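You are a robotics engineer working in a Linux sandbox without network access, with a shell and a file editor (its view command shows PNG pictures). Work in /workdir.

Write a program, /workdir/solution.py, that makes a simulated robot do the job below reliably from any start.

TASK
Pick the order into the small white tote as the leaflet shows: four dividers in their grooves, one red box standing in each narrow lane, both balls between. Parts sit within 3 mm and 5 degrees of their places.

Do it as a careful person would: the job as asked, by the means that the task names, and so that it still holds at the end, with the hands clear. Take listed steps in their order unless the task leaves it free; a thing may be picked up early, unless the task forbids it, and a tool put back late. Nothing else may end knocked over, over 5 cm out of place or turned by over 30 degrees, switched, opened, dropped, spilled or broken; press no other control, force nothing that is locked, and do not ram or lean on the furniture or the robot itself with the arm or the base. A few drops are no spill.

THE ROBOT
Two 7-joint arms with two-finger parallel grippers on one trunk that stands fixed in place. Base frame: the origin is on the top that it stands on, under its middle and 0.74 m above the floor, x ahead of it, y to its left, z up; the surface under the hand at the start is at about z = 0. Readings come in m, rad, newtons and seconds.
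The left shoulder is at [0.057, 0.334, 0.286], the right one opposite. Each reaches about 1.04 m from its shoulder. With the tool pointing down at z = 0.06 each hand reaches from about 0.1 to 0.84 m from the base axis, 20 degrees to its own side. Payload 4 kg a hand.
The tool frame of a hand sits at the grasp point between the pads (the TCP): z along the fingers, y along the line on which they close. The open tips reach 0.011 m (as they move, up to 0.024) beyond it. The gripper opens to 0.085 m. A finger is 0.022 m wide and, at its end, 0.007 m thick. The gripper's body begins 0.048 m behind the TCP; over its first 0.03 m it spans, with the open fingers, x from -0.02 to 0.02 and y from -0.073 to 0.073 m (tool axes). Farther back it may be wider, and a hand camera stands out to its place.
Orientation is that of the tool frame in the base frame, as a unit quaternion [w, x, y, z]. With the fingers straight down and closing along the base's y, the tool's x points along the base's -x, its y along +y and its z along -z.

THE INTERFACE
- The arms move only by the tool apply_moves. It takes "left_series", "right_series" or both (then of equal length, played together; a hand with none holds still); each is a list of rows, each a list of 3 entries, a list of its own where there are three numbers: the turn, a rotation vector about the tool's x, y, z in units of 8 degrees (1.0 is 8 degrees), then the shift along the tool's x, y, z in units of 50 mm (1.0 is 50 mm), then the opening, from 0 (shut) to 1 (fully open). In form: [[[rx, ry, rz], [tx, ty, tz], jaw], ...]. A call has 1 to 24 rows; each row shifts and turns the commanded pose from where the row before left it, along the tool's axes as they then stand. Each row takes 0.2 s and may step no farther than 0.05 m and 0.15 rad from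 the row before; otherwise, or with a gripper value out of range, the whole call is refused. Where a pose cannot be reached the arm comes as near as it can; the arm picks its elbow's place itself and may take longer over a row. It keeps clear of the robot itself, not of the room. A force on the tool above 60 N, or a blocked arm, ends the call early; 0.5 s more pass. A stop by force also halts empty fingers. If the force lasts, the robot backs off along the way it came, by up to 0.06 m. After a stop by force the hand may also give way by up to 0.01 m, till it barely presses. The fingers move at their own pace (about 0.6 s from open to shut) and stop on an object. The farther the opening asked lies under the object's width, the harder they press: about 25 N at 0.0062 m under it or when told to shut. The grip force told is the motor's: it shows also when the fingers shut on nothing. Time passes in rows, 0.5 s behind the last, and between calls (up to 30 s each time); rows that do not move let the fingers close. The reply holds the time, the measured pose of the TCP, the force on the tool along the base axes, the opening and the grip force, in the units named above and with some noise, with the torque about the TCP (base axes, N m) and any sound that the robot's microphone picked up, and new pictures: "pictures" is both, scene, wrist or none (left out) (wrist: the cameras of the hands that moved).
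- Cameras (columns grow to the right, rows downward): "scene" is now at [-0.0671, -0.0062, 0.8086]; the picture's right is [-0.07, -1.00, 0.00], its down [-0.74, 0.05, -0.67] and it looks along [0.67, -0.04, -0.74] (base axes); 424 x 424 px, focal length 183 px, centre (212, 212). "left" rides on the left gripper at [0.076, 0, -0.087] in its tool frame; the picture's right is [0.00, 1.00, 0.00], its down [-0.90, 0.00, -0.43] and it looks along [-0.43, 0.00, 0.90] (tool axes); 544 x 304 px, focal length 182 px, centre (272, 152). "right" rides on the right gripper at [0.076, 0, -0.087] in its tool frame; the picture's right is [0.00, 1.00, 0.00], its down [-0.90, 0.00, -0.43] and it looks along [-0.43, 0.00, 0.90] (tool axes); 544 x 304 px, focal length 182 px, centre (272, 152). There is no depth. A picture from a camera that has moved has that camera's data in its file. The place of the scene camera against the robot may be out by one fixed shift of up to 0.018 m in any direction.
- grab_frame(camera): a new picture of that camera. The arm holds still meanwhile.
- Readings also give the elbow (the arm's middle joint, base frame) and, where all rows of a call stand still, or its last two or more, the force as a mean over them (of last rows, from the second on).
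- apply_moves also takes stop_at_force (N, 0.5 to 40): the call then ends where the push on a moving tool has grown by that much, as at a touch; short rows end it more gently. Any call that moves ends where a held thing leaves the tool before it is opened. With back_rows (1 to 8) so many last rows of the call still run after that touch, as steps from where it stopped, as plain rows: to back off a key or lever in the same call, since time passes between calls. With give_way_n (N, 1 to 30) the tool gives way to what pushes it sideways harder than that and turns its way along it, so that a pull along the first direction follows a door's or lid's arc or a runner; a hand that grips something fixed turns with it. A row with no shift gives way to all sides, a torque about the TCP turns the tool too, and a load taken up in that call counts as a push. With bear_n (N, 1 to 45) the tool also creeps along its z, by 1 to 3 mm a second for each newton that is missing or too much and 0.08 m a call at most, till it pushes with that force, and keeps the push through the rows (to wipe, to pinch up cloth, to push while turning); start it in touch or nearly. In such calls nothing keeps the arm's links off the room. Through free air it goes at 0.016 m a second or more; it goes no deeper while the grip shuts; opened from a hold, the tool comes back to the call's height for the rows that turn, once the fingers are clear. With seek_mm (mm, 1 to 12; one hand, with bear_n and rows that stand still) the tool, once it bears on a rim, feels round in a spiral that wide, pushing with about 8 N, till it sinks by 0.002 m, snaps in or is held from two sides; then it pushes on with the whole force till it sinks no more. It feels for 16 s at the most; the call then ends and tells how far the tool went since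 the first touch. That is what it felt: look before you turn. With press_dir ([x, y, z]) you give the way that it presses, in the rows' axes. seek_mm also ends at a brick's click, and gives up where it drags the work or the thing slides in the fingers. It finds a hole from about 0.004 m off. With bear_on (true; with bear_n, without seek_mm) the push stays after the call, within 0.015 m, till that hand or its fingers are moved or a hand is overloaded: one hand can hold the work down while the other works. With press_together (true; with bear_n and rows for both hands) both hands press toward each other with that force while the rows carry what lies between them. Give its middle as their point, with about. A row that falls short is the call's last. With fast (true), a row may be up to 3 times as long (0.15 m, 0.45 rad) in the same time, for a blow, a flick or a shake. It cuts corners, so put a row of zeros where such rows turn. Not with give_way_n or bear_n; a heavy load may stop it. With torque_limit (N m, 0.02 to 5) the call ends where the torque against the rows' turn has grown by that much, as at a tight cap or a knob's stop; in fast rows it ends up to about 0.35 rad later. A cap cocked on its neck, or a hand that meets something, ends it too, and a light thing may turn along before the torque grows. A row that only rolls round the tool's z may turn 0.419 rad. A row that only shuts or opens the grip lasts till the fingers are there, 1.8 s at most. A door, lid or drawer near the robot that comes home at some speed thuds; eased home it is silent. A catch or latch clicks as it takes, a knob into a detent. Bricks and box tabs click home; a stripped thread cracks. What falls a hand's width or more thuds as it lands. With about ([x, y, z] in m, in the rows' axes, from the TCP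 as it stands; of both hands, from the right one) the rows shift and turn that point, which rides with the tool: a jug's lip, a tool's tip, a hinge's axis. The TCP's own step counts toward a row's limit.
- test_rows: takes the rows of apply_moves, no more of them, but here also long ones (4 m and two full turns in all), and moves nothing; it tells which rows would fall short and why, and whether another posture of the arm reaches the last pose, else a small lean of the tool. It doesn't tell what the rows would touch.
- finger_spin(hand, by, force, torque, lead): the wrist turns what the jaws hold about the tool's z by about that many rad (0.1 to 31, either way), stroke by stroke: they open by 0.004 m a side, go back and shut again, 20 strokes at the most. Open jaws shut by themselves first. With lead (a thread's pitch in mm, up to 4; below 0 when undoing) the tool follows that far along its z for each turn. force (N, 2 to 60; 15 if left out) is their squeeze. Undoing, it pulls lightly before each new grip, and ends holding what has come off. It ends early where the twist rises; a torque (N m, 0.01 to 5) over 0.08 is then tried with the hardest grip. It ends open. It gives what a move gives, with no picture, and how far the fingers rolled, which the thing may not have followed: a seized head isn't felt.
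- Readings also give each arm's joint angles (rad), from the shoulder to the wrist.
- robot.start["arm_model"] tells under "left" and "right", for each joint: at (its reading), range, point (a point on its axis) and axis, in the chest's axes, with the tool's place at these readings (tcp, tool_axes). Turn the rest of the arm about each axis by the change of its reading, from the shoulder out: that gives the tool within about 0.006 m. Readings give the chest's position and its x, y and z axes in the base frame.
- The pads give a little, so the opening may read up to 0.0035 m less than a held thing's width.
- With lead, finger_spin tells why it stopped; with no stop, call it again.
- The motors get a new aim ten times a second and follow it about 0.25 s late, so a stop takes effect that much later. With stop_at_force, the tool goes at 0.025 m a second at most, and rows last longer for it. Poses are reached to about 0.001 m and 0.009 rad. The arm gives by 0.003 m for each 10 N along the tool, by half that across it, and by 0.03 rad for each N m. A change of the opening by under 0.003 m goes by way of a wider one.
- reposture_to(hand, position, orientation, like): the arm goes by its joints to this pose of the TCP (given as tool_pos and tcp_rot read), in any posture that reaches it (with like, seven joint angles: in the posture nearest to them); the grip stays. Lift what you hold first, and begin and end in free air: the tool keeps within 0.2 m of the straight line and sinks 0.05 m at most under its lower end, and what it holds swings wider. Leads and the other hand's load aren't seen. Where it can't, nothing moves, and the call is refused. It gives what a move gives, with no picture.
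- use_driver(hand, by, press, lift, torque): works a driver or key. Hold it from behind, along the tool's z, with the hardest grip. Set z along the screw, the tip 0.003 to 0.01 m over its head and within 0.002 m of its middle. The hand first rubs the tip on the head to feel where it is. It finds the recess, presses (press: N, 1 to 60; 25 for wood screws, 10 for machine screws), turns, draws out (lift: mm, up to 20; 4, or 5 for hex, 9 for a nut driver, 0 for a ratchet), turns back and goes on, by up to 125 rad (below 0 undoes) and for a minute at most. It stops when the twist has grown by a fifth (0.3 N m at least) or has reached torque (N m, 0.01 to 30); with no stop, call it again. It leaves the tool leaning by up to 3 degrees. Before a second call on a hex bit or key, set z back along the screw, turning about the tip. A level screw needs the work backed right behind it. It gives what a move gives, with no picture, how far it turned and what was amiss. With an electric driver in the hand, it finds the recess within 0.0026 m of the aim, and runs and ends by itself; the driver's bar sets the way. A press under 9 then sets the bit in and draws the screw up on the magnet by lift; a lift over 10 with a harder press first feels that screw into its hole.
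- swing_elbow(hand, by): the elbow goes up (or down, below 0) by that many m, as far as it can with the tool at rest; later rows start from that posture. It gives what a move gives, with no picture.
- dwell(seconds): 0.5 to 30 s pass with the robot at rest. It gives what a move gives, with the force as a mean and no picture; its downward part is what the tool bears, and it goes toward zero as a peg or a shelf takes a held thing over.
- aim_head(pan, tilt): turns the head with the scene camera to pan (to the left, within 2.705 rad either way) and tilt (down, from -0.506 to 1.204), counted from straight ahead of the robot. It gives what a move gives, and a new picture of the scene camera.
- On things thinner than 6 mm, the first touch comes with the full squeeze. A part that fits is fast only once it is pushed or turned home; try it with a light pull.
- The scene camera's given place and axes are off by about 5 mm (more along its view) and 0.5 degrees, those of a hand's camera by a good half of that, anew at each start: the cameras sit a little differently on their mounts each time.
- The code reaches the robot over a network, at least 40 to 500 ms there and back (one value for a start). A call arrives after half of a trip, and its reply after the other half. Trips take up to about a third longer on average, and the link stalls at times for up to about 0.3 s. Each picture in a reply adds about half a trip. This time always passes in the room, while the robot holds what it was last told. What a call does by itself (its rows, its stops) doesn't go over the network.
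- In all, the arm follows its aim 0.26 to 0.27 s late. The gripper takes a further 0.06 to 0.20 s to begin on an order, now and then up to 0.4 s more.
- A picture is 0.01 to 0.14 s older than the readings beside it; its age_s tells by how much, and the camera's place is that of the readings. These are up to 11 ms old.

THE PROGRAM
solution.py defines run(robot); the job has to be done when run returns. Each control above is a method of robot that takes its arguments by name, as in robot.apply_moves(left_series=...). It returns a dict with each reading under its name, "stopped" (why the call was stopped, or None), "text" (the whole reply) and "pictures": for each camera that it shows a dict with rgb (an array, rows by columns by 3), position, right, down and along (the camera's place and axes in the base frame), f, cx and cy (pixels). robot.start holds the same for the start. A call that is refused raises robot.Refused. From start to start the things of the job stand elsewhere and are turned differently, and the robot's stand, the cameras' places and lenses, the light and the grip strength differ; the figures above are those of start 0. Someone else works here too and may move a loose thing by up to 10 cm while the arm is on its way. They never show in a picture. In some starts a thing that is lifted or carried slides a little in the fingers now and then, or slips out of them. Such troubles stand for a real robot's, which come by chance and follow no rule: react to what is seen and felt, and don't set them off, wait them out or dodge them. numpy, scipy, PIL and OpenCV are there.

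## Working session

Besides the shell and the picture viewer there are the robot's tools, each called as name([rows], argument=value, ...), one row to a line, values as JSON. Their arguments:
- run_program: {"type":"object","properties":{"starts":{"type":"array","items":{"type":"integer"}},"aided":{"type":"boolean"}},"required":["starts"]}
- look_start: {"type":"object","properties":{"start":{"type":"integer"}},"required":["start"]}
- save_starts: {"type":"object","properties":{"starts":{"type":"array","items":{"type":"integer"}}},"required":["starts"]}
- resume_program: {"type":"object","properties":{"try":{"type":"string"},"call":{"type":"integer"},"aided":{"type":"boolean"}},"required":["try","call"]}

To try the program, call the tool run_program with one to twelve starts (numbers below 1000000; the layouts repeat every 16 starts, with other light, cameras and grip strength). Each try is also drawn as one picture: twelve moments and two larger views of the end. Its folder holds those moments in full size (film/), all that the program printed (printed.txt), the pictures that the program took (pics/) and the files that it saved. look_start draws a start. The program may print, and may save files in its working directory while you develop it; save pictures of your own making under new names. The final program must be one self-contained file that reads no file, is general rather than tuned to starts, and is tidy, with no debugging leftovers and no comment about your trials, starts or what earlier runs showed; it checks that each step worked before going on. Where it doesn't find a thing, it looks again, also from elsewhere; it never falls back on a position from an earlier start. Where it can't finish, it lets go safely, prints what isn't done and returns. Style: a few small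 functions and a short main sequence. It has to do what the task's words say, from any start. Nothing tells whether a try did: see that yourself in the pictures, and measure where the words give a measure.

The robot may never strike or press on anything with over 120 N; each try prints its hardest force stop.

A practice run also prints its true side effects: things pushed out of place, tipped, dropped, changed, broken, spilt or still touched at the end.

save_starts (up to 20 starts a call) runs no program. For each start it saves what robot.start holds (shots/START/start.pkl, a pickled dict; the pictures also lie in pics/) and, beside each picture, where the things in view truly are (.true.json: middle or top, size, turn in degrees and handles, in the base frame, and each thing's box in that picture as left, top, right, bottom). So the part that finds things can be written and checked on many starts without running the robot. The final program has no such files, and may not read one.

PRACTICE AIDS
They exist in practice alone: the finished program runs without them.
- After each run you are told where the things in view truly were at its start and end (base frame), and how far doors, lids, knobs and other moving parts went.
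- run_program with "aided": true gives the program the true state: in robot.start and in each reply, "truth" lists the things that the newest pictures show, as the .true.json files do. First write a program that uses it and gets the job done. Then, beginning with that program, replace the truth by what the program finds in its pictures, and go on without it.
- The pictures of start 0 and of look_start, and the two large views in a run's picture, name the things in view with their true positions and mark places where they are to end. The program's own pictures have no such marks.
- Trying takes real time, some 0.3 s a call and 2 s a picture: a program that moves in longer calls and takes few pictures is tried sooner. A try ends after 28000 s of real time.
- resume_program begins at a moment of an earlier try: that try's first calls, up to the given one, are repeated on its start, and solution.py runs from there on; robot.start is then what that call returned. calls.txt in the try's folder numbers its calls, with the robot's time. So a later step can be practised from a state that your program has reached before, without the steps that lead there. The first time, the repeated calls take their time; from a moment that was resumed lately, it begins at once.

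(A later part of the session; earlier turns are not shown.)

run_program(starts=[37,1,2,6], aided=true)

```text
start 37: the program ran to its end; ended at 902 s after 502 calls; force stops 0; side effects: none; picture: runs/016_start37/film.png
truly, at the start (base frame, m): short divider middle [0.44, 0.259, 0.036], turned 90.0 degrees; short divider middle [0.44, 0.301, 0.036], turned 90.0 degrees; short divider middle [0.44, 0.349, 0.036], turned 90.0 degrees; short divider middle [0.44, 0.391, 0.036], turned 90.0 degrees; small red box middle [0.475, -0.322, 0.05], turned -180.0 degrees; small red box middle [0.475, -0.267, 0.05], turned -180.0 degrees; small red box middle [0.475, -0.212, 0.05], turned -180.0 degrees; small red box middle [0.475, -0.157, 0.05], turned -180.0 degrees; toy football middle [0.595, 0.27, 0.029], turned 100.0 degrees; toy ball middle [0.595, 0.36, 0.029], turned 100.0 degrees; small order tote middle [0.475, 0.05, 0.038], turned 90.0 degrees; leaflet middle [0.204, -0.017, 0.133], turned 79.0 degrees
truly, at the end (base frame, m): short divider middle [0.477, 0.121, 0.036], turned 90.0 degrees; short divider middle [0.477, -0.019, 0.036], turned 90.0 degrees; short divider middle [0.477, 0.087, 0.036], turned 90.0 degrees; short divider middle [0.477, 0.016, 0.036], turned 90.0 degrees; small red box middle [0.477, -0.036, 0.05], turned -180.0 degrees; small red box middle [0.476, -0.001, 0.05], turned -180.0 degrees; small red box middle [0.476, 0.103, 0.05], turned -180.0 degrees; small red box middle [0.476, 0.138, 0.05], turned -179.0 degrees; toy football middle [0.506, 0.053, 0.03], turned 99.0 degrees; toy ball middle [0.448, 0.051, 0.03], turned 99.0 degrees
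 892.1 EV D D D D R tool SLIP(put) off[1, 5, 0] miss off[0, 4, 0] miss R R R F P R R R R off[0, 2, 0] roll off[0, -4, 0] roll F P elbow 0.53
 897.3 END d1 d1 d2 d1 r1 r1 r1 r1 f2 p1

start 1: the program ran to its end; ended at 1039 s after 513 calls; force stops 0; side effects: none; picture: runs/016_start1/film.png
truly, at the start (base frame, m): short divider middle [0.44, 0.309, 0.036], turned 90.0 degrees; short divider middle [0.44, 0.351, 0.036], turned 90.0 degrees; short divider middle [0.44, 0.399, 0.036], turned 90.0 degrees; short divider middle [0.44, 0.441, 0.036], turned 90.0 degrees; small red box middle [0.475, -0.273, 0.05], turned 180.0 degrees; small red box middle [0.475, -0.218, 0.05], turned 180.0 degrees; small red box middle [0.475, -0.163, 0.05], turned 180.0 degrees; small red box middle [0.475, -0.108, 0.05], turned 180.0 degrees; toy football middle [0.595, 0.32, 0.029], turned 100.0 degrees; toy ball middle [0.595, 0.41, 0.029], turned 100.0 degrees; leaflet middle [0.197, -0.021, 0.133], turned 100.0 degrees; small order tote middle [0.475, 0.1, 0.038], turned 90.0 degrees
truly, at the end (base frame, m): short divider middle [0.475, 0.167, 0.036], turned 90.0 degrees; short divider middle [0.475, 0.027, 0.036], turned 90.0 degrees; short divider middle [0.476, 0.132, 0.036], turned 90.0 degrees; short divider middle [0.476, 0.063, 0.036], turned 90.0 degrees; small red box middle [0.474, 0.011, 0.05], turned 180.0 degrees; small red box middle [0.476, 0.045, 0.05], turned -180.0 degrees; small red box middle [0.476, 0.15, 0.05], turned 180.0 degrees; small red box middle [0.476, 0.185, 0.05], turned 180.0 degrees; toy football middle [0.506, 0.098, 0.03], turned 103.0 degrees; toy ball middle [0.447, 0.097, 0.03], turned 100.0 degrees
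1029.0 EV D SLIP(put) tool D D D R R R tool SLIP(put) R F P R R R R off[1, -2, 0] roll off[-2, 1, 0] roll F P elbow 0.52
1034.3 END d1 d1 d2 d1 r2 r1 r1 r2 f2 p1

start 2: the program ran to its end; ended at 956 s after 521 calls; force stops 0; side effects: none; picture: runs/016_start2/film.png
truly, at the start (base frame, m): short divider middle [0.39, 0.259, 0.036], turned 90.0 degrees; short divider middle [0.39, 0.301, 0.036], turned 90.0 degrees; short divider middle [0.39, 0.349, 0.036], turned 90.0 degrees; short divider middle [0.39, 0.391, 0.036], turned 90.0 degrees; small red box middle [0.425, -0.322, 0.05], turned -180.0 degrees; small red box middle [0.425, -0.267, 0.05], turned -180.0 degrees; small red box middle [0.425, -0.212, 0.05], turned -180.0 degrees; small red box middle [0.425, -0.157, 0.05], turned -180.0 degrees; toy football middle [0.545, 0.27, 0.029], turned 100.0 degrees; toy ball middle [0.545, 0.36, 0.029], turned 100.0 degrees; small order tote middle [0.425, 0.05, 0.038], turned 90.0 degrees; leaflet middle [0.2, -0.04, 0.133], turned 86.0 degrees
truly, at the end (base frame, m): short divider middle [0.427, 0.121, 0.036], turned 90.0 degrees; short divider middle [0.427, -0.019, 0.036], turned 90.0 degrees; short divider middle [0.426, 0.086, 0.036], turned 90.0 degrees; short divider middle [0.426, 0.015, 0.036], turned 90.0 degrees; small red box middle [0.427, -0.038, 0.05], turned -180.0 degrees; small red box middle [0.427, 0.0, 0.05], turned 180.0 degrees; small red box middle [0.427, 0.103, 0.05], turned -180.0 degrees; small red box middle [0.426, 0.139, 0.05], turned -179.0 degrees; toy football middle [0.456, 0.051, 0.03], turned 99.0 degrees; toy ball middle [0.398, 0.05, 0.03], turned 100.0 degrees
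 945.9 EV D D D D R R R tool SLIP(put) off[-1, 4, 0] miss off[-1, 4, 0] miss off[-1, 4, 0] miss R F P R R off[2, -1, 0] R R F P elbow 0.56
 951.3 END d1 d1 d0 d1 r2 r2 r1 r1 f1 p1

start 6: the program ran to its end; ended at 460 s after 302 calls; force stops 0; side effects: none; picture: runs/016_start6/film.png
truly, at the start (base frame, m): short divider middle [0.53, 0.402, 0.036], turned 45.0 degrees; short divider middle [0.559, 0.432, 0.036], turned 45.0 degrees; short divider middle [0.594, 0.466, 0.036], turned 45.0 degrees; short divider middle [0.623, 0.495, 0.036], turned 45.0 degrees; small red box middle [0.143, -0.034, 0.05], turned 135.0 degrees; small red box middle [0.182, 0.005, 0.05], turned 135.0 degrees; small red box middle [0.221, 0.044, 0.05], turned 135.0 degrees; small red box middle [0.26, 0.083, 0.05], turned 135.0 degrees; toy football middle [0.647, 0.3, 0.029], turned 55.0 degrees; toy ball middle [0.711, 0.364, 0.029], turned 55.0 degrees; leaflet middle [0.246, 0.54, 0.133], turned 42.0 degrees; small order tote middle [0.407, 0.23, 0.038], turned 45.0 degrees
truly, at the end (base frame, m): short divider middle [0.458, 0.278, 0.036], turned 45.0 degrees; short divider middle [0.358, 0.179, 0.036], turned 45.0 degrees; short divider middle [0.434, 0.253, 0.036], turned 45.0 degrees; short divider middle [0.508, 0.089, 0.002], turned 45.0 degrees; small red box middle [0.143, -0.034, 0.05], turned 135.0 degrees; small red box middle [0.182, 0.005, 0.05], turned 135.0 degrees; small red box middle [0.221, 0.044, 0.05], turned 135.0 degrees; small red box middle [0.26, 0.083, 0.05], turned 135.0 degrees; toy football middle [0.647, 0.3, 0.029], turned 55.0 degrees; toy ball middle [0.711, 0.364, 0.029], turned 55.0 degrees; leaflet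 middle [0.246, 0.54, 0.133], turned 42.0 degrees; small order tote middle [0.408, 0.229, 0.038], turned 45.0 degrees
Not done: the divider does not go in
 453.3 EV tool SLIP(put) D tool SLIP(put) D D off[-3, -1, 0] bench elbow 0.55
 457.0 END d1 d1 d1 d[170, 7, -34] r[-1, -286, 0] r[-1, -231, 0] r[-1, -176, 0] r[-1, -120, 0] f[90, 219, -1] p[148, 310, -1]
```

```bash
cd /workdir; ls dev runs | head -80; cat dev/build.sh
```

```text
dev:
build.sh
cases.py
clean.py
exp1.py
fit0.py
fit1.py
hand_ortho.py
inject0.py
lib.py
motion.py
p1_vision.py
p2_hand.py
p3_job.py
rect1.py
rect2.py
sheet.py
srch.py
t_ball.py
t_fit.py
t_part.py
t_ring.py
t_spot.py
t_tote.py
v1
wrap.py

runs:
002_start1
003_start8
004_start8
005_start8
006_start8
007_start4
008_start0
008_start1
008_start2
008_start3
008_start5
008_start6
008_start7
008_start9
010_start8
011_start0
011_start3
011_start6
011_start9
012_start1
012_start10
012_start11
012_start12
012_start13
012_start14
012_start15
012_start2
012_start4
012_start5
012_start7
012_start9
013_start16
013_start18
013_start19
013_start20
013_start21
013_start22
013_start23
013_start24
013_start26
013_start28
013_start29
013_start31
014_start0
015_start33
015_start34
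015_start37
016_start1
016_start2
016_start37
016_start6
#!/bin/bash
cd /workdir/dev; cat p?_*.py > clean.py
if [ "$1" = clean ]; then cp clean.py ../solution.py; else cat clean.py $1 wrap.py > ../solution.py; fi
python -m pyflakes clean.py 2>/dev/null; python -c "import ast;ast.parse(open('/workdir/solution.py').read())"; wc -l clean.py
```

```bash
cd /workdir/dev; cat p1_vision.py
```

```text
"""Packs the order into the small white tote: four dividers, four red boxes and two balls.

Lengths are in metres and angles in radians. A part's own axes are x along its length,
y through its thickness and z up its height. The tote's x runs along its lanes, away from the robot.
"""
from collections import namedtuple
from itertools import product

import cv2
import numpy as np
from scipy.ndimage import binary_closing, binary_fill_holes, map_coordinates
from scipy.optimize import least_squares
from scipy.spatial.transform import Rotation

X, Y, Z = np.eye(3)
DEG = np.pi / 180


# ---------------------------------------------------------------- geometry

def turn(vector):
    return Rotation.from_rotvec(vector).as_matrix()


def unit(vectors):
    return vectors / np.linalg.norm(vectors, axis=-1, keepdims=True)


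def grid(*steps):
    return np.stack(np.meshgrid(*steps), axis=-1).reshape(-1, 3)


class Pose(namedtuple("Pose", "position axes")):
    def at(self, points):
        return self.position + np.asarray(points) @ self.axes.T

    def local(self, points):
        return (np.asarray(points) - self.position) @ self.axes

    def seen_from(self, frame):
        return Pose(frame.local(self.position), frame.axes.T @ self.axes)

    def carrying(self, held):
        return Pose(self.at(held.position), self.axes @ held.axes)

    def nudged(self, shift=(0, 0, 0), rotation=(0, 0, 0)):
        """Shifted and turned in its own axes."""
        return Pose(self.at(shift), self.axes @ turn(rotation))


def heading_of(axes):
    return np.arctan2(axes[1, 0], axes[0, 0])


def upright(position, heading):
    return Pose(np.array(position, float), turn(heading * Z))


# ---------------------------------------------------------------- the things

def whiteness(rgb):
    return rgb.min(axis=2)


def warmth(rgb):
    return rgb[..., 0] - 0.3 * rgb[..., 2]


def redness(rgb):
    red, green, blue = rgb.transpose(2, 0, 1)
    return np.clip((red - np.maximum(green, blue)) / (red + 0.1), 0.1, 0.6) / 2


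def rectangle(length, width, z, corner, spacing=0.004):
    """Points round a level rectangle: one row of [point, outward, tangent] for each."""
    rows = []
    for out, along, half, span in ((X, Y, length / 2, width), (Y, X, width / 2, length)):
        count = max(3, round(span / spacing))
        for side, share in product((1, -1), (np.arange(count) + 0.5) / count - 0.5):
            rows.append([side * half * out + share * (span - 2 * corner) * along + z * Z, side * out, along])
    return np.array(rows)


def patches(points, normals, area, dark=0):
    """Spots that share this much of a part's skin: rows of [point, normal, area, dark]."""
    return np.c_[points, normals + 0 * points, np.tile([area / len(points), dark], (len(points), 1))]


def block_skin(size):
    """Three faces of a block. Each stands for the opposite one as well."""
    wide, narrow = np.linspace(-0.475, 0.475, 6), (-0.3, 0.3)
    return np.vstack([patches(grid(wide, 0.5, wide) * size, Y, 1),
                      patches(grid(0.5, narrow, wide) * size, X, size[1] / size[0]),
                      patches(grid(wide, narrow, 0.5) * size, Z, size[1] / size[2])])


def divider_skin(size):
    face = grid(np.linspace(-0.475, 0.475, 8), 0.5, np.linspace(-0.475, 0.475, 5)) * size
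    slots = grid((-0.029, 0, 0.029), 0, (0.004, 0.011, 0.018, 0.025))
    return np.vstack([patches(face, Y, 1), patches(slots, Y, 1, dark=1)])


def ball_skin(pentagons, count=160):
    """Half of a ball, plain or with the black pentagons of a football."""
    height, angle = (np.arange(count) + 0.5) / count, 2.4 * np.arange(count)
    out = np.c_[np.sqrt(1 - height ** 2)[:, None] * np.c_[np.cos(angle), np.sin(angle)], height]
    middles = unit(np.array([np.roll([0, side, 1.618], k) for side in (1, -1) for k in range(3)]))
    dark = pentagons & (np.abs(out @ middles.T).max(axis=1) > np.cos(18 * DEG))
    return np.c_[BALL_RADIUS * out, out, (1 + 3 * dark) * 2 / count, dark]


# colour tells a thing from what lies round it; shade places the edges of its top exactly.
Kind = namedtuple("Kind", "name size colour shade top skin")

RIM_Z, FLOOR_Z, BALL_RADIUS = 0.075, 0.005, 0.025
TOTE = Kind("tote", np.array([0.166, 0.247, 0.075]), whiteness, whiteness, np.vstack([
    rectangle(0.166, 0.247, RIM_Z, corner=0.012),
    rectangle(0.126, 0.207, RIM_Z - 0.0017, corner=0.008) * [[1], [-1], [1]]]), None)
DIVIDER = Kind("divider", np.array([0.124, 0.003, 0.062]), whiteness, whiteness,
               rectangle(0.124, 0.003, 0.031, corner=0.001), divider_skin([0.124, 0.003, 0.062]))
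BOX = Kind("red box", np.array([0.115, 0.020, 0.090]), redness, warmth,
           rectangle(0.115, 0.020, 0.045, corner=0.002), block_skin([0.115, 0.020, 0.090]))
FOOTBALL = Kind("football", np.full(3, 2 * BALL_RADIUS), whiteness, None, None, ball_skin(True))
PINK_BALL = Kind("pink ball", np.full(3, 2 * BALL_RADIUS), redness, None, None, ball_skin(False))

# Something known to be there, as a block.
Block = namedtuple("Block", "pose size colour", defaults=[None])


def is_ball(kind):
    return kind is FOOTBALL or kind is PINK_BALL


def tote_blocks(tote):
    """The tote's floor, rim and walls, and the corners of the jig that it sits in."""
    white = [((0, 0, FLOOR_Z / 2), (0.126, 0.207, FLOOR_Z))]
    for side in (1, -1):
        white += [((side * 0.073, 0, 0.073), (0.02, 0.247, 0.004)), ((0, side * 0.1135, 0.073), (0.166, 0.02, 0.004)),
                  ((side * 0.0645, 0, 0.036), (0.003, 0.213, 0.072)), ((0, side * 0.105, 0.036), (0.132, 0.003, 0.072))]
    jig = [Block(tote.nudged(at), np.array([0.03, 0.012, 0.008])) for at in grid((-0.065, 0.065), (-0.115, 0.115), 0.004)]
    return [Block(tote.nudged(at), np.array(size), whiteness) for at, size in white] + jig


# ---------------------------------------------------------------- seeing standing things by their tops

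class View:
    """A picture and its camera. mount corrects the camera's given place and axes."""

    def __init__(self, picture, mount=np.zeros(6)):
        axes = Rotation.from_matrix(np.transpose([picture[k] for k in ("right", "down", "along")]))
        self.given = Pose(np.array(picture["position"], float), axes.as_matrix())
        self.camera = self.given.nudged(mount[:3], mount[3:])
        self.focal, self.centre = picture["f"], np.array([picture["cx"], picture["cy"]]) - 0.5
        self.rgb = cv2.GaussianBlur(np.asarray(picture["rgb"], np.float32) / 255, (0, 0), 0.6)

    def project(self, points):
        local = self.camera.local(points)
        return local[..., :2] / np.maximum(local[..., 2:], 1e-3) * self.focal + self.centre

    def depths(self, blocks):
        """How far ahead the nearest of the blocks is, at each pixel."""
        rows, columns = np.indices(self.rgb.shape[:2])
        rays = np.dstack([(np.dstack([columns, rows]) - self.centre) / self.focal, np.ones(rows.shape)])
        depths = np.full(rows.shape, np.inf)
        for pose, size, _ in blocks:
            slope = 1 / (rays @ self.camera.axes.T @ pose.axes + 1e-9)
            middle, half = -pose.local(self.camera.position) * slope, np.abs(slope) * (size / 2 + 0.0005)
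            near, far = (middle - half).max(axis=2), (middle + half).min(axis=2)
            depths = np.minimum(depths, np.where((0 < near) & (near < far), near, np.inf))
        return depths


def sample(image, pixels):
    """The image at these pixels; NaN outside of it."""
    return map_coordinates(image, [pixels[..., 1], pixels[..., 0]], order=1, cval=np.nan)


def find_edges(view, kind, pose, reach):
    """Looks across the top's outline for where the thing's tone falls off: pixels, normals, found."""
    points, out, along = kind.top.transpose(1, 0, 2)
    pixels = view.project(pose.at(points))
    normals = unit(view.project(pose.at(points + 0.001 * along)) - pixels)[:, ::-1] * [1, -1]
    normals *= np.sign(np.sum((view.project(pose.at(points + 0.001 * out)) - pixels) * normals, axis=1))[:, None]
    steps = np.arange(-reach - 0.5, reach + 0.6, 0.25)
    lines = pixels[:, None] + steps[:, None] * normals[:, None]
    profiles = sample(kind.shade(view.rgb), lines)
    fall = np.nan_to_num(profiles[:, :-4] - profiles[:, 4:])
    best = fall.argmax(axis=1)
    rows, inner = np.arange(len(best)), best.clip(1, fall.shape[1] - 2)
    before, peak, after = (fall[rows, inner + k] for k in (-1, 0, 1))
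    offset = steps[inner + 2] + 0.125 * (before - after) / np.minimum(before - 2 * peak + after, -1e-6)
    found = (peak > 0.012) & (best == inner) & np.isfinite(profiles).all(axis=1)
    if kind is TOTE:
        hidden = (view.rgb.max(axis=2) < 0.25) | (redness(view.rgb) > 0.12)
        found &= sample(hidden.astype(float), lines).max(axis=1) == 0
    return pixels + offset[:, None] * normals, normals, found


def fit(views, kind, pose, mount=None):
    """Lays the top's outline on the edges in the views: the pose, and the share of the outline seen.

    With mount, the correction of the views' camera is fitted as well, and is left in that array.
    """
    def placed(values):
        return pose.nudged(0.02 * np.r_[values[:2], 0], 0.2 * values[2] * Z)

    def misses(values):
        points, spread, result = placed(values).at(kind.top[:, 0]), 0.2 * values[3], []
        for view, (pixels, normals, found) in zip(views, edges):
            if mount is not None:
                mount[:] = np.r_[0.003 * values[4:7], 0.006 * values[7:]]
                view.camera = view.given.nudged(mount[:3], mount[3:])
            result.append(np.sum((view.project(points) - pixels) * normals, axis=1)[found] + spread)
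        return np.concatenate(result)

    def costs(values):
        miss = misses(values) / (0.15 * reach)
        return np.r_[np.sign(miss) * np.sqrt(np.log1p(miss ** 2)), values]

    values = np.zeros(4 if mount is None else 10)
    for reach in (5, 3, 2):
        edges = [find_edges(view, kind, placed(values), reach) for view in views]
        values = least_squares(costs, values, method="lm").x
    return placed(values), np.sum(np.abs(misses(values)) < 0.7) / len(views) / len(kind.top)


def spot(views, kind, middle, span, cell=0.0015, depth=0.002, count=6):
    """The likeliest upright poses within span of middle, and at its height: [(score, pose)]."""
    steps = np.arange(-span, span, cell)
    points, out, _ = kind.top[::1 + len(kind.top) // 80].transpose(1, 0, 2)
    plane = middle + steps[:, None, None] * X + steps[None, :, None] * Y + points[0, 2] * Z
    plan = np.min([sample(kind.colour(view.rgb), view.project(plane)) for view in views], axis=0)
    pad = int(max(kind.size) / cell)
    plan = np.pad(plan, pad, constant_values=np.nan)

    def shifted(image, offset):
        i, j = np.round(offset[:2] / cell).astype(int) + pad
        return image[i:i + len(steps), j:j + len(steps)]

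    best, headings = np.zeros((2, len(steps), len(steps)), np.float32)
    for heading in np.arange(0, np.pi, 3 * cell / max(kind.size)):
        axes, score, falls = turn(heading * Z), 0, {}
        for point, normal in zip(points @ axes.T, out @ axes.T):
            if tuple(normal) not in falls:
                i, j = np.round(normal[:2] * depth / cell).astype(int)
                fall = np.roll(plan, (i, j), (0, 1)) - np.roll(plan, (-i, -j), (0, 1))
                falls[tuple(normal)] = np.nan_to_num(fall / 0.1).clip(-1, 1) / len(points)
            score = score + shifted(falls[tuple(normal)], point)
        headings[score > best] = heading
        best = np.maximum(best, score)
    found = []
    for _ in range(count):
        i, j = np.unravel_index(best.argmax(), best.shape)
        pose = upright(middle + [steps[i], steps[j], 0], headings[i, j])
        found.append((float(best[i, j]), pose))
        best[(np.abs(pose.local(plane)[..., :2]) < kind.size[:2] / 2 + 0.01).all(axis=2)] = 0
    return found


# ---------------------------------------------------------------- seeing balls and fallen parts by their skins

def clues(view, kind, known):
    """For each pixel, how much it speaks for the part's plain skin, and for a dark mark on it."""
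    tone = kind.colour(view.rgb)
    if kind.colour is whiteness:
        alike = tone > 1.2 * np.median(tone)
        breadth, faint, deep = (5, 0, 0.1) if kind is DIVIDER else (19, 0.3, 0.6)
        red = view.rgb[..., 0] + 0.001
        shade = 1 - red / cv2.morphologyEx(red, cv2.MORPH_CLOSE, np.ones((breadth, breadth)))
        dark = np.clip((shade - faint) / (deep - faint), 0, 1)
    else:
        alike, dark = binary_fill_holes(binary_closing(tone > 0.1, np.ones((7, 7)))), 0 * tone
    plain = np.where(alike, 1, np.where(view.rgb.max(axis=2) < 0.25, -0.3, -1))
    plain[np.isfinite(view.depths([block for block in known if block.colour is kind.colour]))] = 0
    return np.dstack([plain - dark, dark]).astype(np.float32)


def match(view, clue, depths, kind, positions, axes):
    """How well the part's skin, at each of these poses, fits the clues of one view."""
    points, normals, area, dark = np.split(np.float32(kind.skin), [3, 6, 7], axis=1)
    middles, axes = np.float32(view.camera.local(positions)), np.float32(view.camera.axes.T @ axes)
    facing = -np.einsum("ni,nij->nj", unit(middles), axes) @ normals.T
    across = 2 * np.sum(points * normals, axis=1)[:, None] * normals
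    spots = middles[:, None] + (points - (facing < 0)[..., None] * across) @ axes.transpose(0, 2, 1)
    column, row = (np.int32(spots[..., k] / spots[..., 2] * view.focal + (view.centre[k] + 0.5)) for k in (0, 1))
    at = row.clip(0, len(depths) - 1), column.clip(0, depths.shape[1] - 1)
    shown = (at[0] == row) & (at[1] == column) & (spots[..., 2] < depths[at] + 0.002)
    nearness = (view.camera.position[2] - 0.03) / (view.camera.position[2] - positions[:, 2])
    return (np.where(shown, clue[(*at, np.int32(dark.T))], -0.1) * np.abs(facing)) @ area[:, 0] * nearness ** 2


def search(views, kind, ground, room, known):
    """The likeliest pose of a part that lies anyhow, and its score.

    It may be off the ground's middle, and above it, by as much as room says. Many poses are tried
    and the best are refined. What is known may hide the part, or account for its colour.
    """
    def heights(axes):
        return Z * (BALL_RADIUS if is_ball(kind) else np.abs(axes[:, 2:]) @ kind.size / 2)

    def scores(positions, axes, blur):
        lenient = np.array([1, 1 + blur * (kind is DIVIDER)], np.float32)
        fits = [match(view, cv2.GaussianBlur(clue, (0, 0), blur) * lenient - [0, 0.3 / blur], depths, kind, positions, axes)
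                for view, clue, depths in evidence]
        feet = ground.local(positions - heights(axes))
        return np.mean(fits, axis=0) - 100 * np.abs(feet - feet.clip(least, room)).sum(axis=1)

    evidence = [(view, clues(view, kind, known), view.depths(known)) for view in views]
    random, count, least = np.random.default_rng(), 30000, np.multiply(room, [-1, -1, 0])
    axes = Rotation.from_euler("ZYX", random.uniform(-1, 1, (count, 3)) * [np.pi, 0.6, 1.8]).as_matrix()
    positions = ground.at(least + (room - least) * random.random((count, 3)) ** [1, 1, 3]) + heights(axes)
    best = np.argsort(-scores(positions, axes, 3))[:300]
    for heat in np.geomspace(1, 0.06, 30):
        steps = random.normal(0, heat, (len(best), 3000 // len(best), 6))
        steps *= random.random(steps.shape) < 0.5
        steps[:, 0] = 0
        positions = (positions[best, None] + 0.008 * steps[..., :3]).reshape(-1, 3)
        axes = axes[best].repeat(steps.shape[1], axis=0) @ turn(0.2 * steps[..., 3:].reshape(-1, 3))
        score = scores(positions, axes, 0.5 + 2.5 * heat).reshape(steps.shape[:2])
        best = score.argmax(axis=1) + np.arange(len(best)) * steps.shape[1]
        best = best[np.argsort(-score.max(axis=1))[:int(0.9 * len(best))]]
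    return Pose(positions[best[0]], axes[best[0]]), float(score.max())
```

```bash
cd /workdir/dev; cat p2_hand.py
```

```text
# ---------------------------------------------------------------- grasps

# tips is the tool's pose at the fingertips; part is where the part is once the fingers have shut on it.
Grasp = namedtuple("Grasp", "tips opening width part")

DOWN = np.diag([1.0, -1.0, -1.0])
GRIP_DEPTH = {"divider": 0.031, "red box": 0.019}


def pointing_down(heading):
    return turn(heading * Z) @ DOWN


def tip_reach(opening):
    """How far the fingertips stand beyond the TCP at this opening."""
    return 0.056 * np.sqrt(1 - (opening / 0.112 - 0.09) ** 2) - 0.032


def pinch(kind, pose, depth, along=0.0, slant=0.0, skew=0.0):
    """A grasp across the part's thickness, at its top edge.

    slant leans the tool along that edge; skew leans it out of the part's plane, and the part then turns to it.
    """
    thickness, overlap = kind.size[1], depth / np.cos(slant)
    tips = Pose(pose.at([along, 0, kind.size[2] / 2 - depth]), pose.axes @ turn(slant * Y) @ DOWN)
    pivot = tips.nudged(-overlap / 2 * Z)
    skewed = pivot.nudged(rotation=skew * X)
    tips = skewed.nudged((overlap * np.cos(skew) - thickness * abs(np.sin(skew))) / 2 * Z)
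    opening = thickness * np.cos(skew) + overlap * abs(np.sin(skew)) + 0.02
    return Grasp(tips, opening, thickness, skewed.carrying(pose.seen_from(pivot)))


def pinches(kind, pose):
    """Ways to pinch a fallen part, each with how awkward it is."""
    end = kind.size[0] / 2
    tops = [pose] if kind is DIVIDER else [pose, pose.nudged(rotation=np.pi * Y)]
    for top, depth, skew, side in product(tops, (0.03, 0.022, 0.014), np.arange(-40, 41, 10) * DEG, (1, -1)):
        spots = [(0, 0), (0.03, 0)] + [(end - 0.012, 0), (end - 0.003, 0), (end - depth, 45 * DEG)] * (kind is BOX)
        for along, slant in spots:
            grasp = pinch(kind, top, depth, side * along, side * slant, skew)
            yield 1.5 * skew ** 2 + slant / 2 + 6 * along + 0.02 / depth, grasp


def spans(pose):
    """Ways to grip a lying divider by its two long edges, near one end."""
    if abs(pose.axes[2, 1]) > np.cos(40 * DEG) and abs(pose.axes[2, 2]) < np.sin(25 * DEG):
        axes = pointing_down(np.arctan2(pose.axes[0, 2], -pose.axes[1, 2]))
        for along, opening in product((0.048, -0.048, 0.036, -0.036), (0.076, 0.069)):
            middle = pose.at(along * X)
            lowest = max(middle[2] - 0.031 * abs(pose.axes[2, 2]) - 0.004, 0.001)
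            grasp = Grasp(Pose(np.r_[middle[:2], lowest], axes), opening, DIVIDER.size[2], pose)
            yield 6 - 30 * abs(along) - 40 * opening - 5 * lowest, grasp


def ball_grasps(pose, heading):
    """Ways to grip a ball, best of all from straight above and at this heading."""
    for twist, lean, depth in product(np.arange(0, 180, 30) * DEG, np.array([0, 15, -15, 30, -30]) * DEG, (0.012, 0.005)):
        tips = Pose(pose.position, pointing_down(heading + twist) @ turn(lean * Y)).nudged(depth * Z)
        yield 0.1 * np.sin(twist) + 0.005 / depth, Grasp(tips, 2 * BALL_RADIUS + 0.018, 2 * BALL_RADIUS, pose)


def top_points(blocks):
    """Points all over the tops of the blocks."""
    return np.vstack([pose.at(grid(*(np.linspace(-0.5, 0.5, 2 + int(s / 0.005)) for s in size[:2]), 0.5) * size)
                      for pose, size, _ in blocks])


def is_clear(grasp, points):
    """Whether the open hand can come in along its fingers without meeting any of the points."""
    x, y, z = grasp.tips.local(points).T
    behind, beside = -z, np.abs(y) - grasp.opening / 2
    fingers = (behind > 0) & (np.abs(x) < 0.012) & (beside < np.minimum(0.007 + 0.3 * behind, 0.013))
    links = (behind > 0.04) & (np.abs(x) < 0.022) & (beside < np.minimum(behind - 0.025, 0.032))
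    body = (behind > 0.1) & (np.abs(x) < 0.1) & (np.abs(y) < 0.05)
    return not np.any(fingers | links | body)


# ---------------------------------------------------------------- the hands

class Slipped(Exception):
    """The part is no longer between the fingers."""


class Failed(Exception):
    """A step cannot be done."""


class Hand:
    FULL = 0.085
    CAMERA = np.array([0.076, 0.0, -0.087])
    WRIST, ARM = 0.31, 0.72

    def __init__(self, robot, side):
        self.robot, self.side = robot, side
        self.sign = 1 if side == "left" else -1
        self.shoulder = np.array([0.057, self.sign * 0.334, 0.286])
        self.mount, self.calibrated = np.zeros(6), False
        self.opening, self.held_width = self.FULL, None
        self.read(robot.start)
        self.axes = self.pose.axes

    def read(self, reply):
        w, x, y, z = reply[self.side + "_tcp_rot"]
        self.pose = Pose(np.array(reply[self.side + "_tool_pos"]), Rotation.from_quat([x, y, z, w]).as_matrix())
        self.width = reply[self.side + "_grip_width"]
        self.swivel, *_, self.roll = reply[self.side + "_joint angles"]

    def rows(self, position, axes, step):
        """Rows of a straight move. The wrist rolls the way that keeps it off its stops."""
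        change = self.axes.T @ axes
        side = np.cross(Z, change[:, 2])
        swing = side / max(np.linalg.norm(side), 1e-9) * np.arctan2(np.linalg.norm(side), change[2, 2])
        twist = heading_of(turn(-swing) @ change)
        if abs(twist) > 1:
            twist = min(twist + np.array([0, 2, -2]) * np.pi, key=lambda t: abs(self.roll + self.sign * t))
        shift = position - self.pose.position
        count = int(max(np.linalg.norm(shift) / step, np.hypot(np.linalg.norm(swing), twist) / 0.13)) + 1
        path = [self.axes @ turn(swing * t) @ turn(twist * t * Z) for t in np.linspace(0, 1, count + 1)]
        return [[(Rotation.from_matrix(a.T @ b).as_rotvec() / (8 * DEG)).tolist(),
                 (shift @ a / count / 0.05).tolist(), self.opening / self.FULL]
                for a, b in zip(path, path[1:])]

    def move(self, position, axes=None, step=0.04, **feel):
        """Goes straight to the pose. False if it met something or fell short."""
        axes = self.axes if axes is None else axes
        rows = self.rows(np.asarray(position, float), axes, step)
        for first in range(0, len(rows), 24):
            reply = self.robot.apply_moves(**{self.side + "_series": rows[first:first + 24]}, **feel)
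            self.read(reply)
            if reply["stopped"]:
                break
        askew = Rotation.from_matrix(axes.T @ self.pose.axes).magnitude() > 2 * DEG
        felt = "as much as was asked" in (reply["stopped"] or "")
        self.axes = self.pose.axes if askew or (reply["stopped"] and not felt) else axes
        if self.held_width and self.width < max(self.held_width / 2, self.held_width - 0.009):
            self.held_width = None
            raise Slipped
        return not reply["stopped"] and not askew and "out of reach" not in reply["text"]

    def settle(self, position, axes=None, within=0.0007, **how):
        """Moves, and corrects what is left over."""
        for _ in range(4):
            if not self.move(position, axes, **how):
                return False
            if np.linalg.norm(self.pose.position - position) < within:
                break
        return True

    def stretch(self, position, axes):
        """From the shoulder to the wrist, with the tool at this pose."""
        return position - self.WRIST * axes[:, 2] - self.shoulder

    def in_reach(self, position, axes):
        """The position, drawn in toward the shoulder as far as the arm's length asks."""
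        wrist = self.stretch(position, axes)
        spare = np.sqrt(max(self.ARM ** 2 - wrist[2] ** 2, 0.01)) - np.linalg.norm(wrist[:2])
        return position + min(spare, 0) * unit(wrist * [1, 1, 0])

    def easy(self, axes):
        """These axes or the same rolled by half a turn, whichever the wrist takes better."""
        neutral = heading_of(self.axes) + self.sign * self.roll
        return axes if np.cos(heading_of(axes) - neutral) > 0 else axes * [-1, -1, 1]

    def rise(self, height, **how):
        if self.pose.position[2] < height:
            self.move(self.in_reach(np.r_[self.pose.position[:2], height], self.axes), **how)

    def back_off(self, distance):
        self.move(self.pose.at(-distance * Z), step=0.02)

    def go_over(self, position, axes, height=0.15):
        """Goes to the pose, and keeps at this height until it is above it."""
        self.rise(height - 0.005)
        if position[2] < height:
            self.move(self.in_reach(np.r_[position[:2], height], axes), axes)
        return self.settle(position, axes, within=0.001)

    def set_jaws(self, opening):
        self.opening, self.held_width = min(opening, self.FULL), None
        self.move(self.pose.position)

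    def take(self, grasp, run_in=0.045):
        """Comes in along the fingers and grips: the part's pose in the tool's axes, or None."""
        axes, inward = self.easy(grasp.tips.axes), grasp.tips.axes[:, 2]
        position = grasp.tips.position - tip_reach(grasp.width) * inward
        self.set_jaws(grasp.opening)
        if self.go_over(position - run_in * inward, axes):
            if not self.settle(position, step=0.01, stop_at_force=4):
                self.back_off(tip_reach(grasp.width) - tip_reach(grasp.opening))
            if (position - self.pose.position) @ inward < 0.008:
                self.set_jaws(max(0.0, grasp.width - 0.012))
                if max(grasp.width / 2, grasp.width - 0.005) < self.width < grasp.opening - 0.003:
                    self.held_width = grasp.width
                    return grasp.part.seen_from(Pose(self.pose.position, axes))
                self.set_jaws(grasp.opening)
            self.back_off(run_in)
        return None

    def drag(self, points, heading, force):
        """Presses with shut fingertips on what lies under the first point, and moves them through the others."""
        self.set_jaws(0)
        start = points[0] + tip_reach(0) * Z
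        self.go_over(start + 0.012 * Z, self.easy(pointing_down(heading)))
        if not self.move(start - 0.01 * Z, step=0.005, stop_at_force=force):
            for point in points[1:]:
                self.move(np.r_[point[:2], self.pose.position[2]], step=0.005, bear_n=force)
        self.rise(0.15, step=0.02)

    def look(self):
        return View(self.robot.grab_frame(camera=self.side)["pictures"][self.side], self.mount)

    def look_at(self, point, distance, axes):
        """Takes a picture from this far off the point, which shows clear of the fingers."""
        position = self.in_reach(point + axes @ (distance * np.array([0.15, 0, -1]) - self.CAMERA), axes)
        self.rise(max(position[2] - 0.05, min(position[2], 0.15) - 0.01))
        self.move(position, axes)
        self.read(self.robot.dwell(seconds=0.5))
        return self.look()

    def park(self):
        """Waits off to its own side. An arm that is wound round at the shoulder unwinds there."""
        rest = np.array([0.45, self.sign * 0.45, 0.35])
        if np.linalg.norm(self.pose.position - rest) > 0.02:
            self.rise(0.31)
            self.move(rest, DOWN)
        if abs(self.swivel) > 1.3:
            try:
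                self.read(self.robot.reposture_to(hand=self.side, position=rest.tolist(), orientation=[0, 1, 0, 0],
                                                  like=[-0.3, 0.3, 0, 1.5, 0, 1.3, 0]))
                self.axes = DOWN
            except self.robot.Refused:
                pass
```

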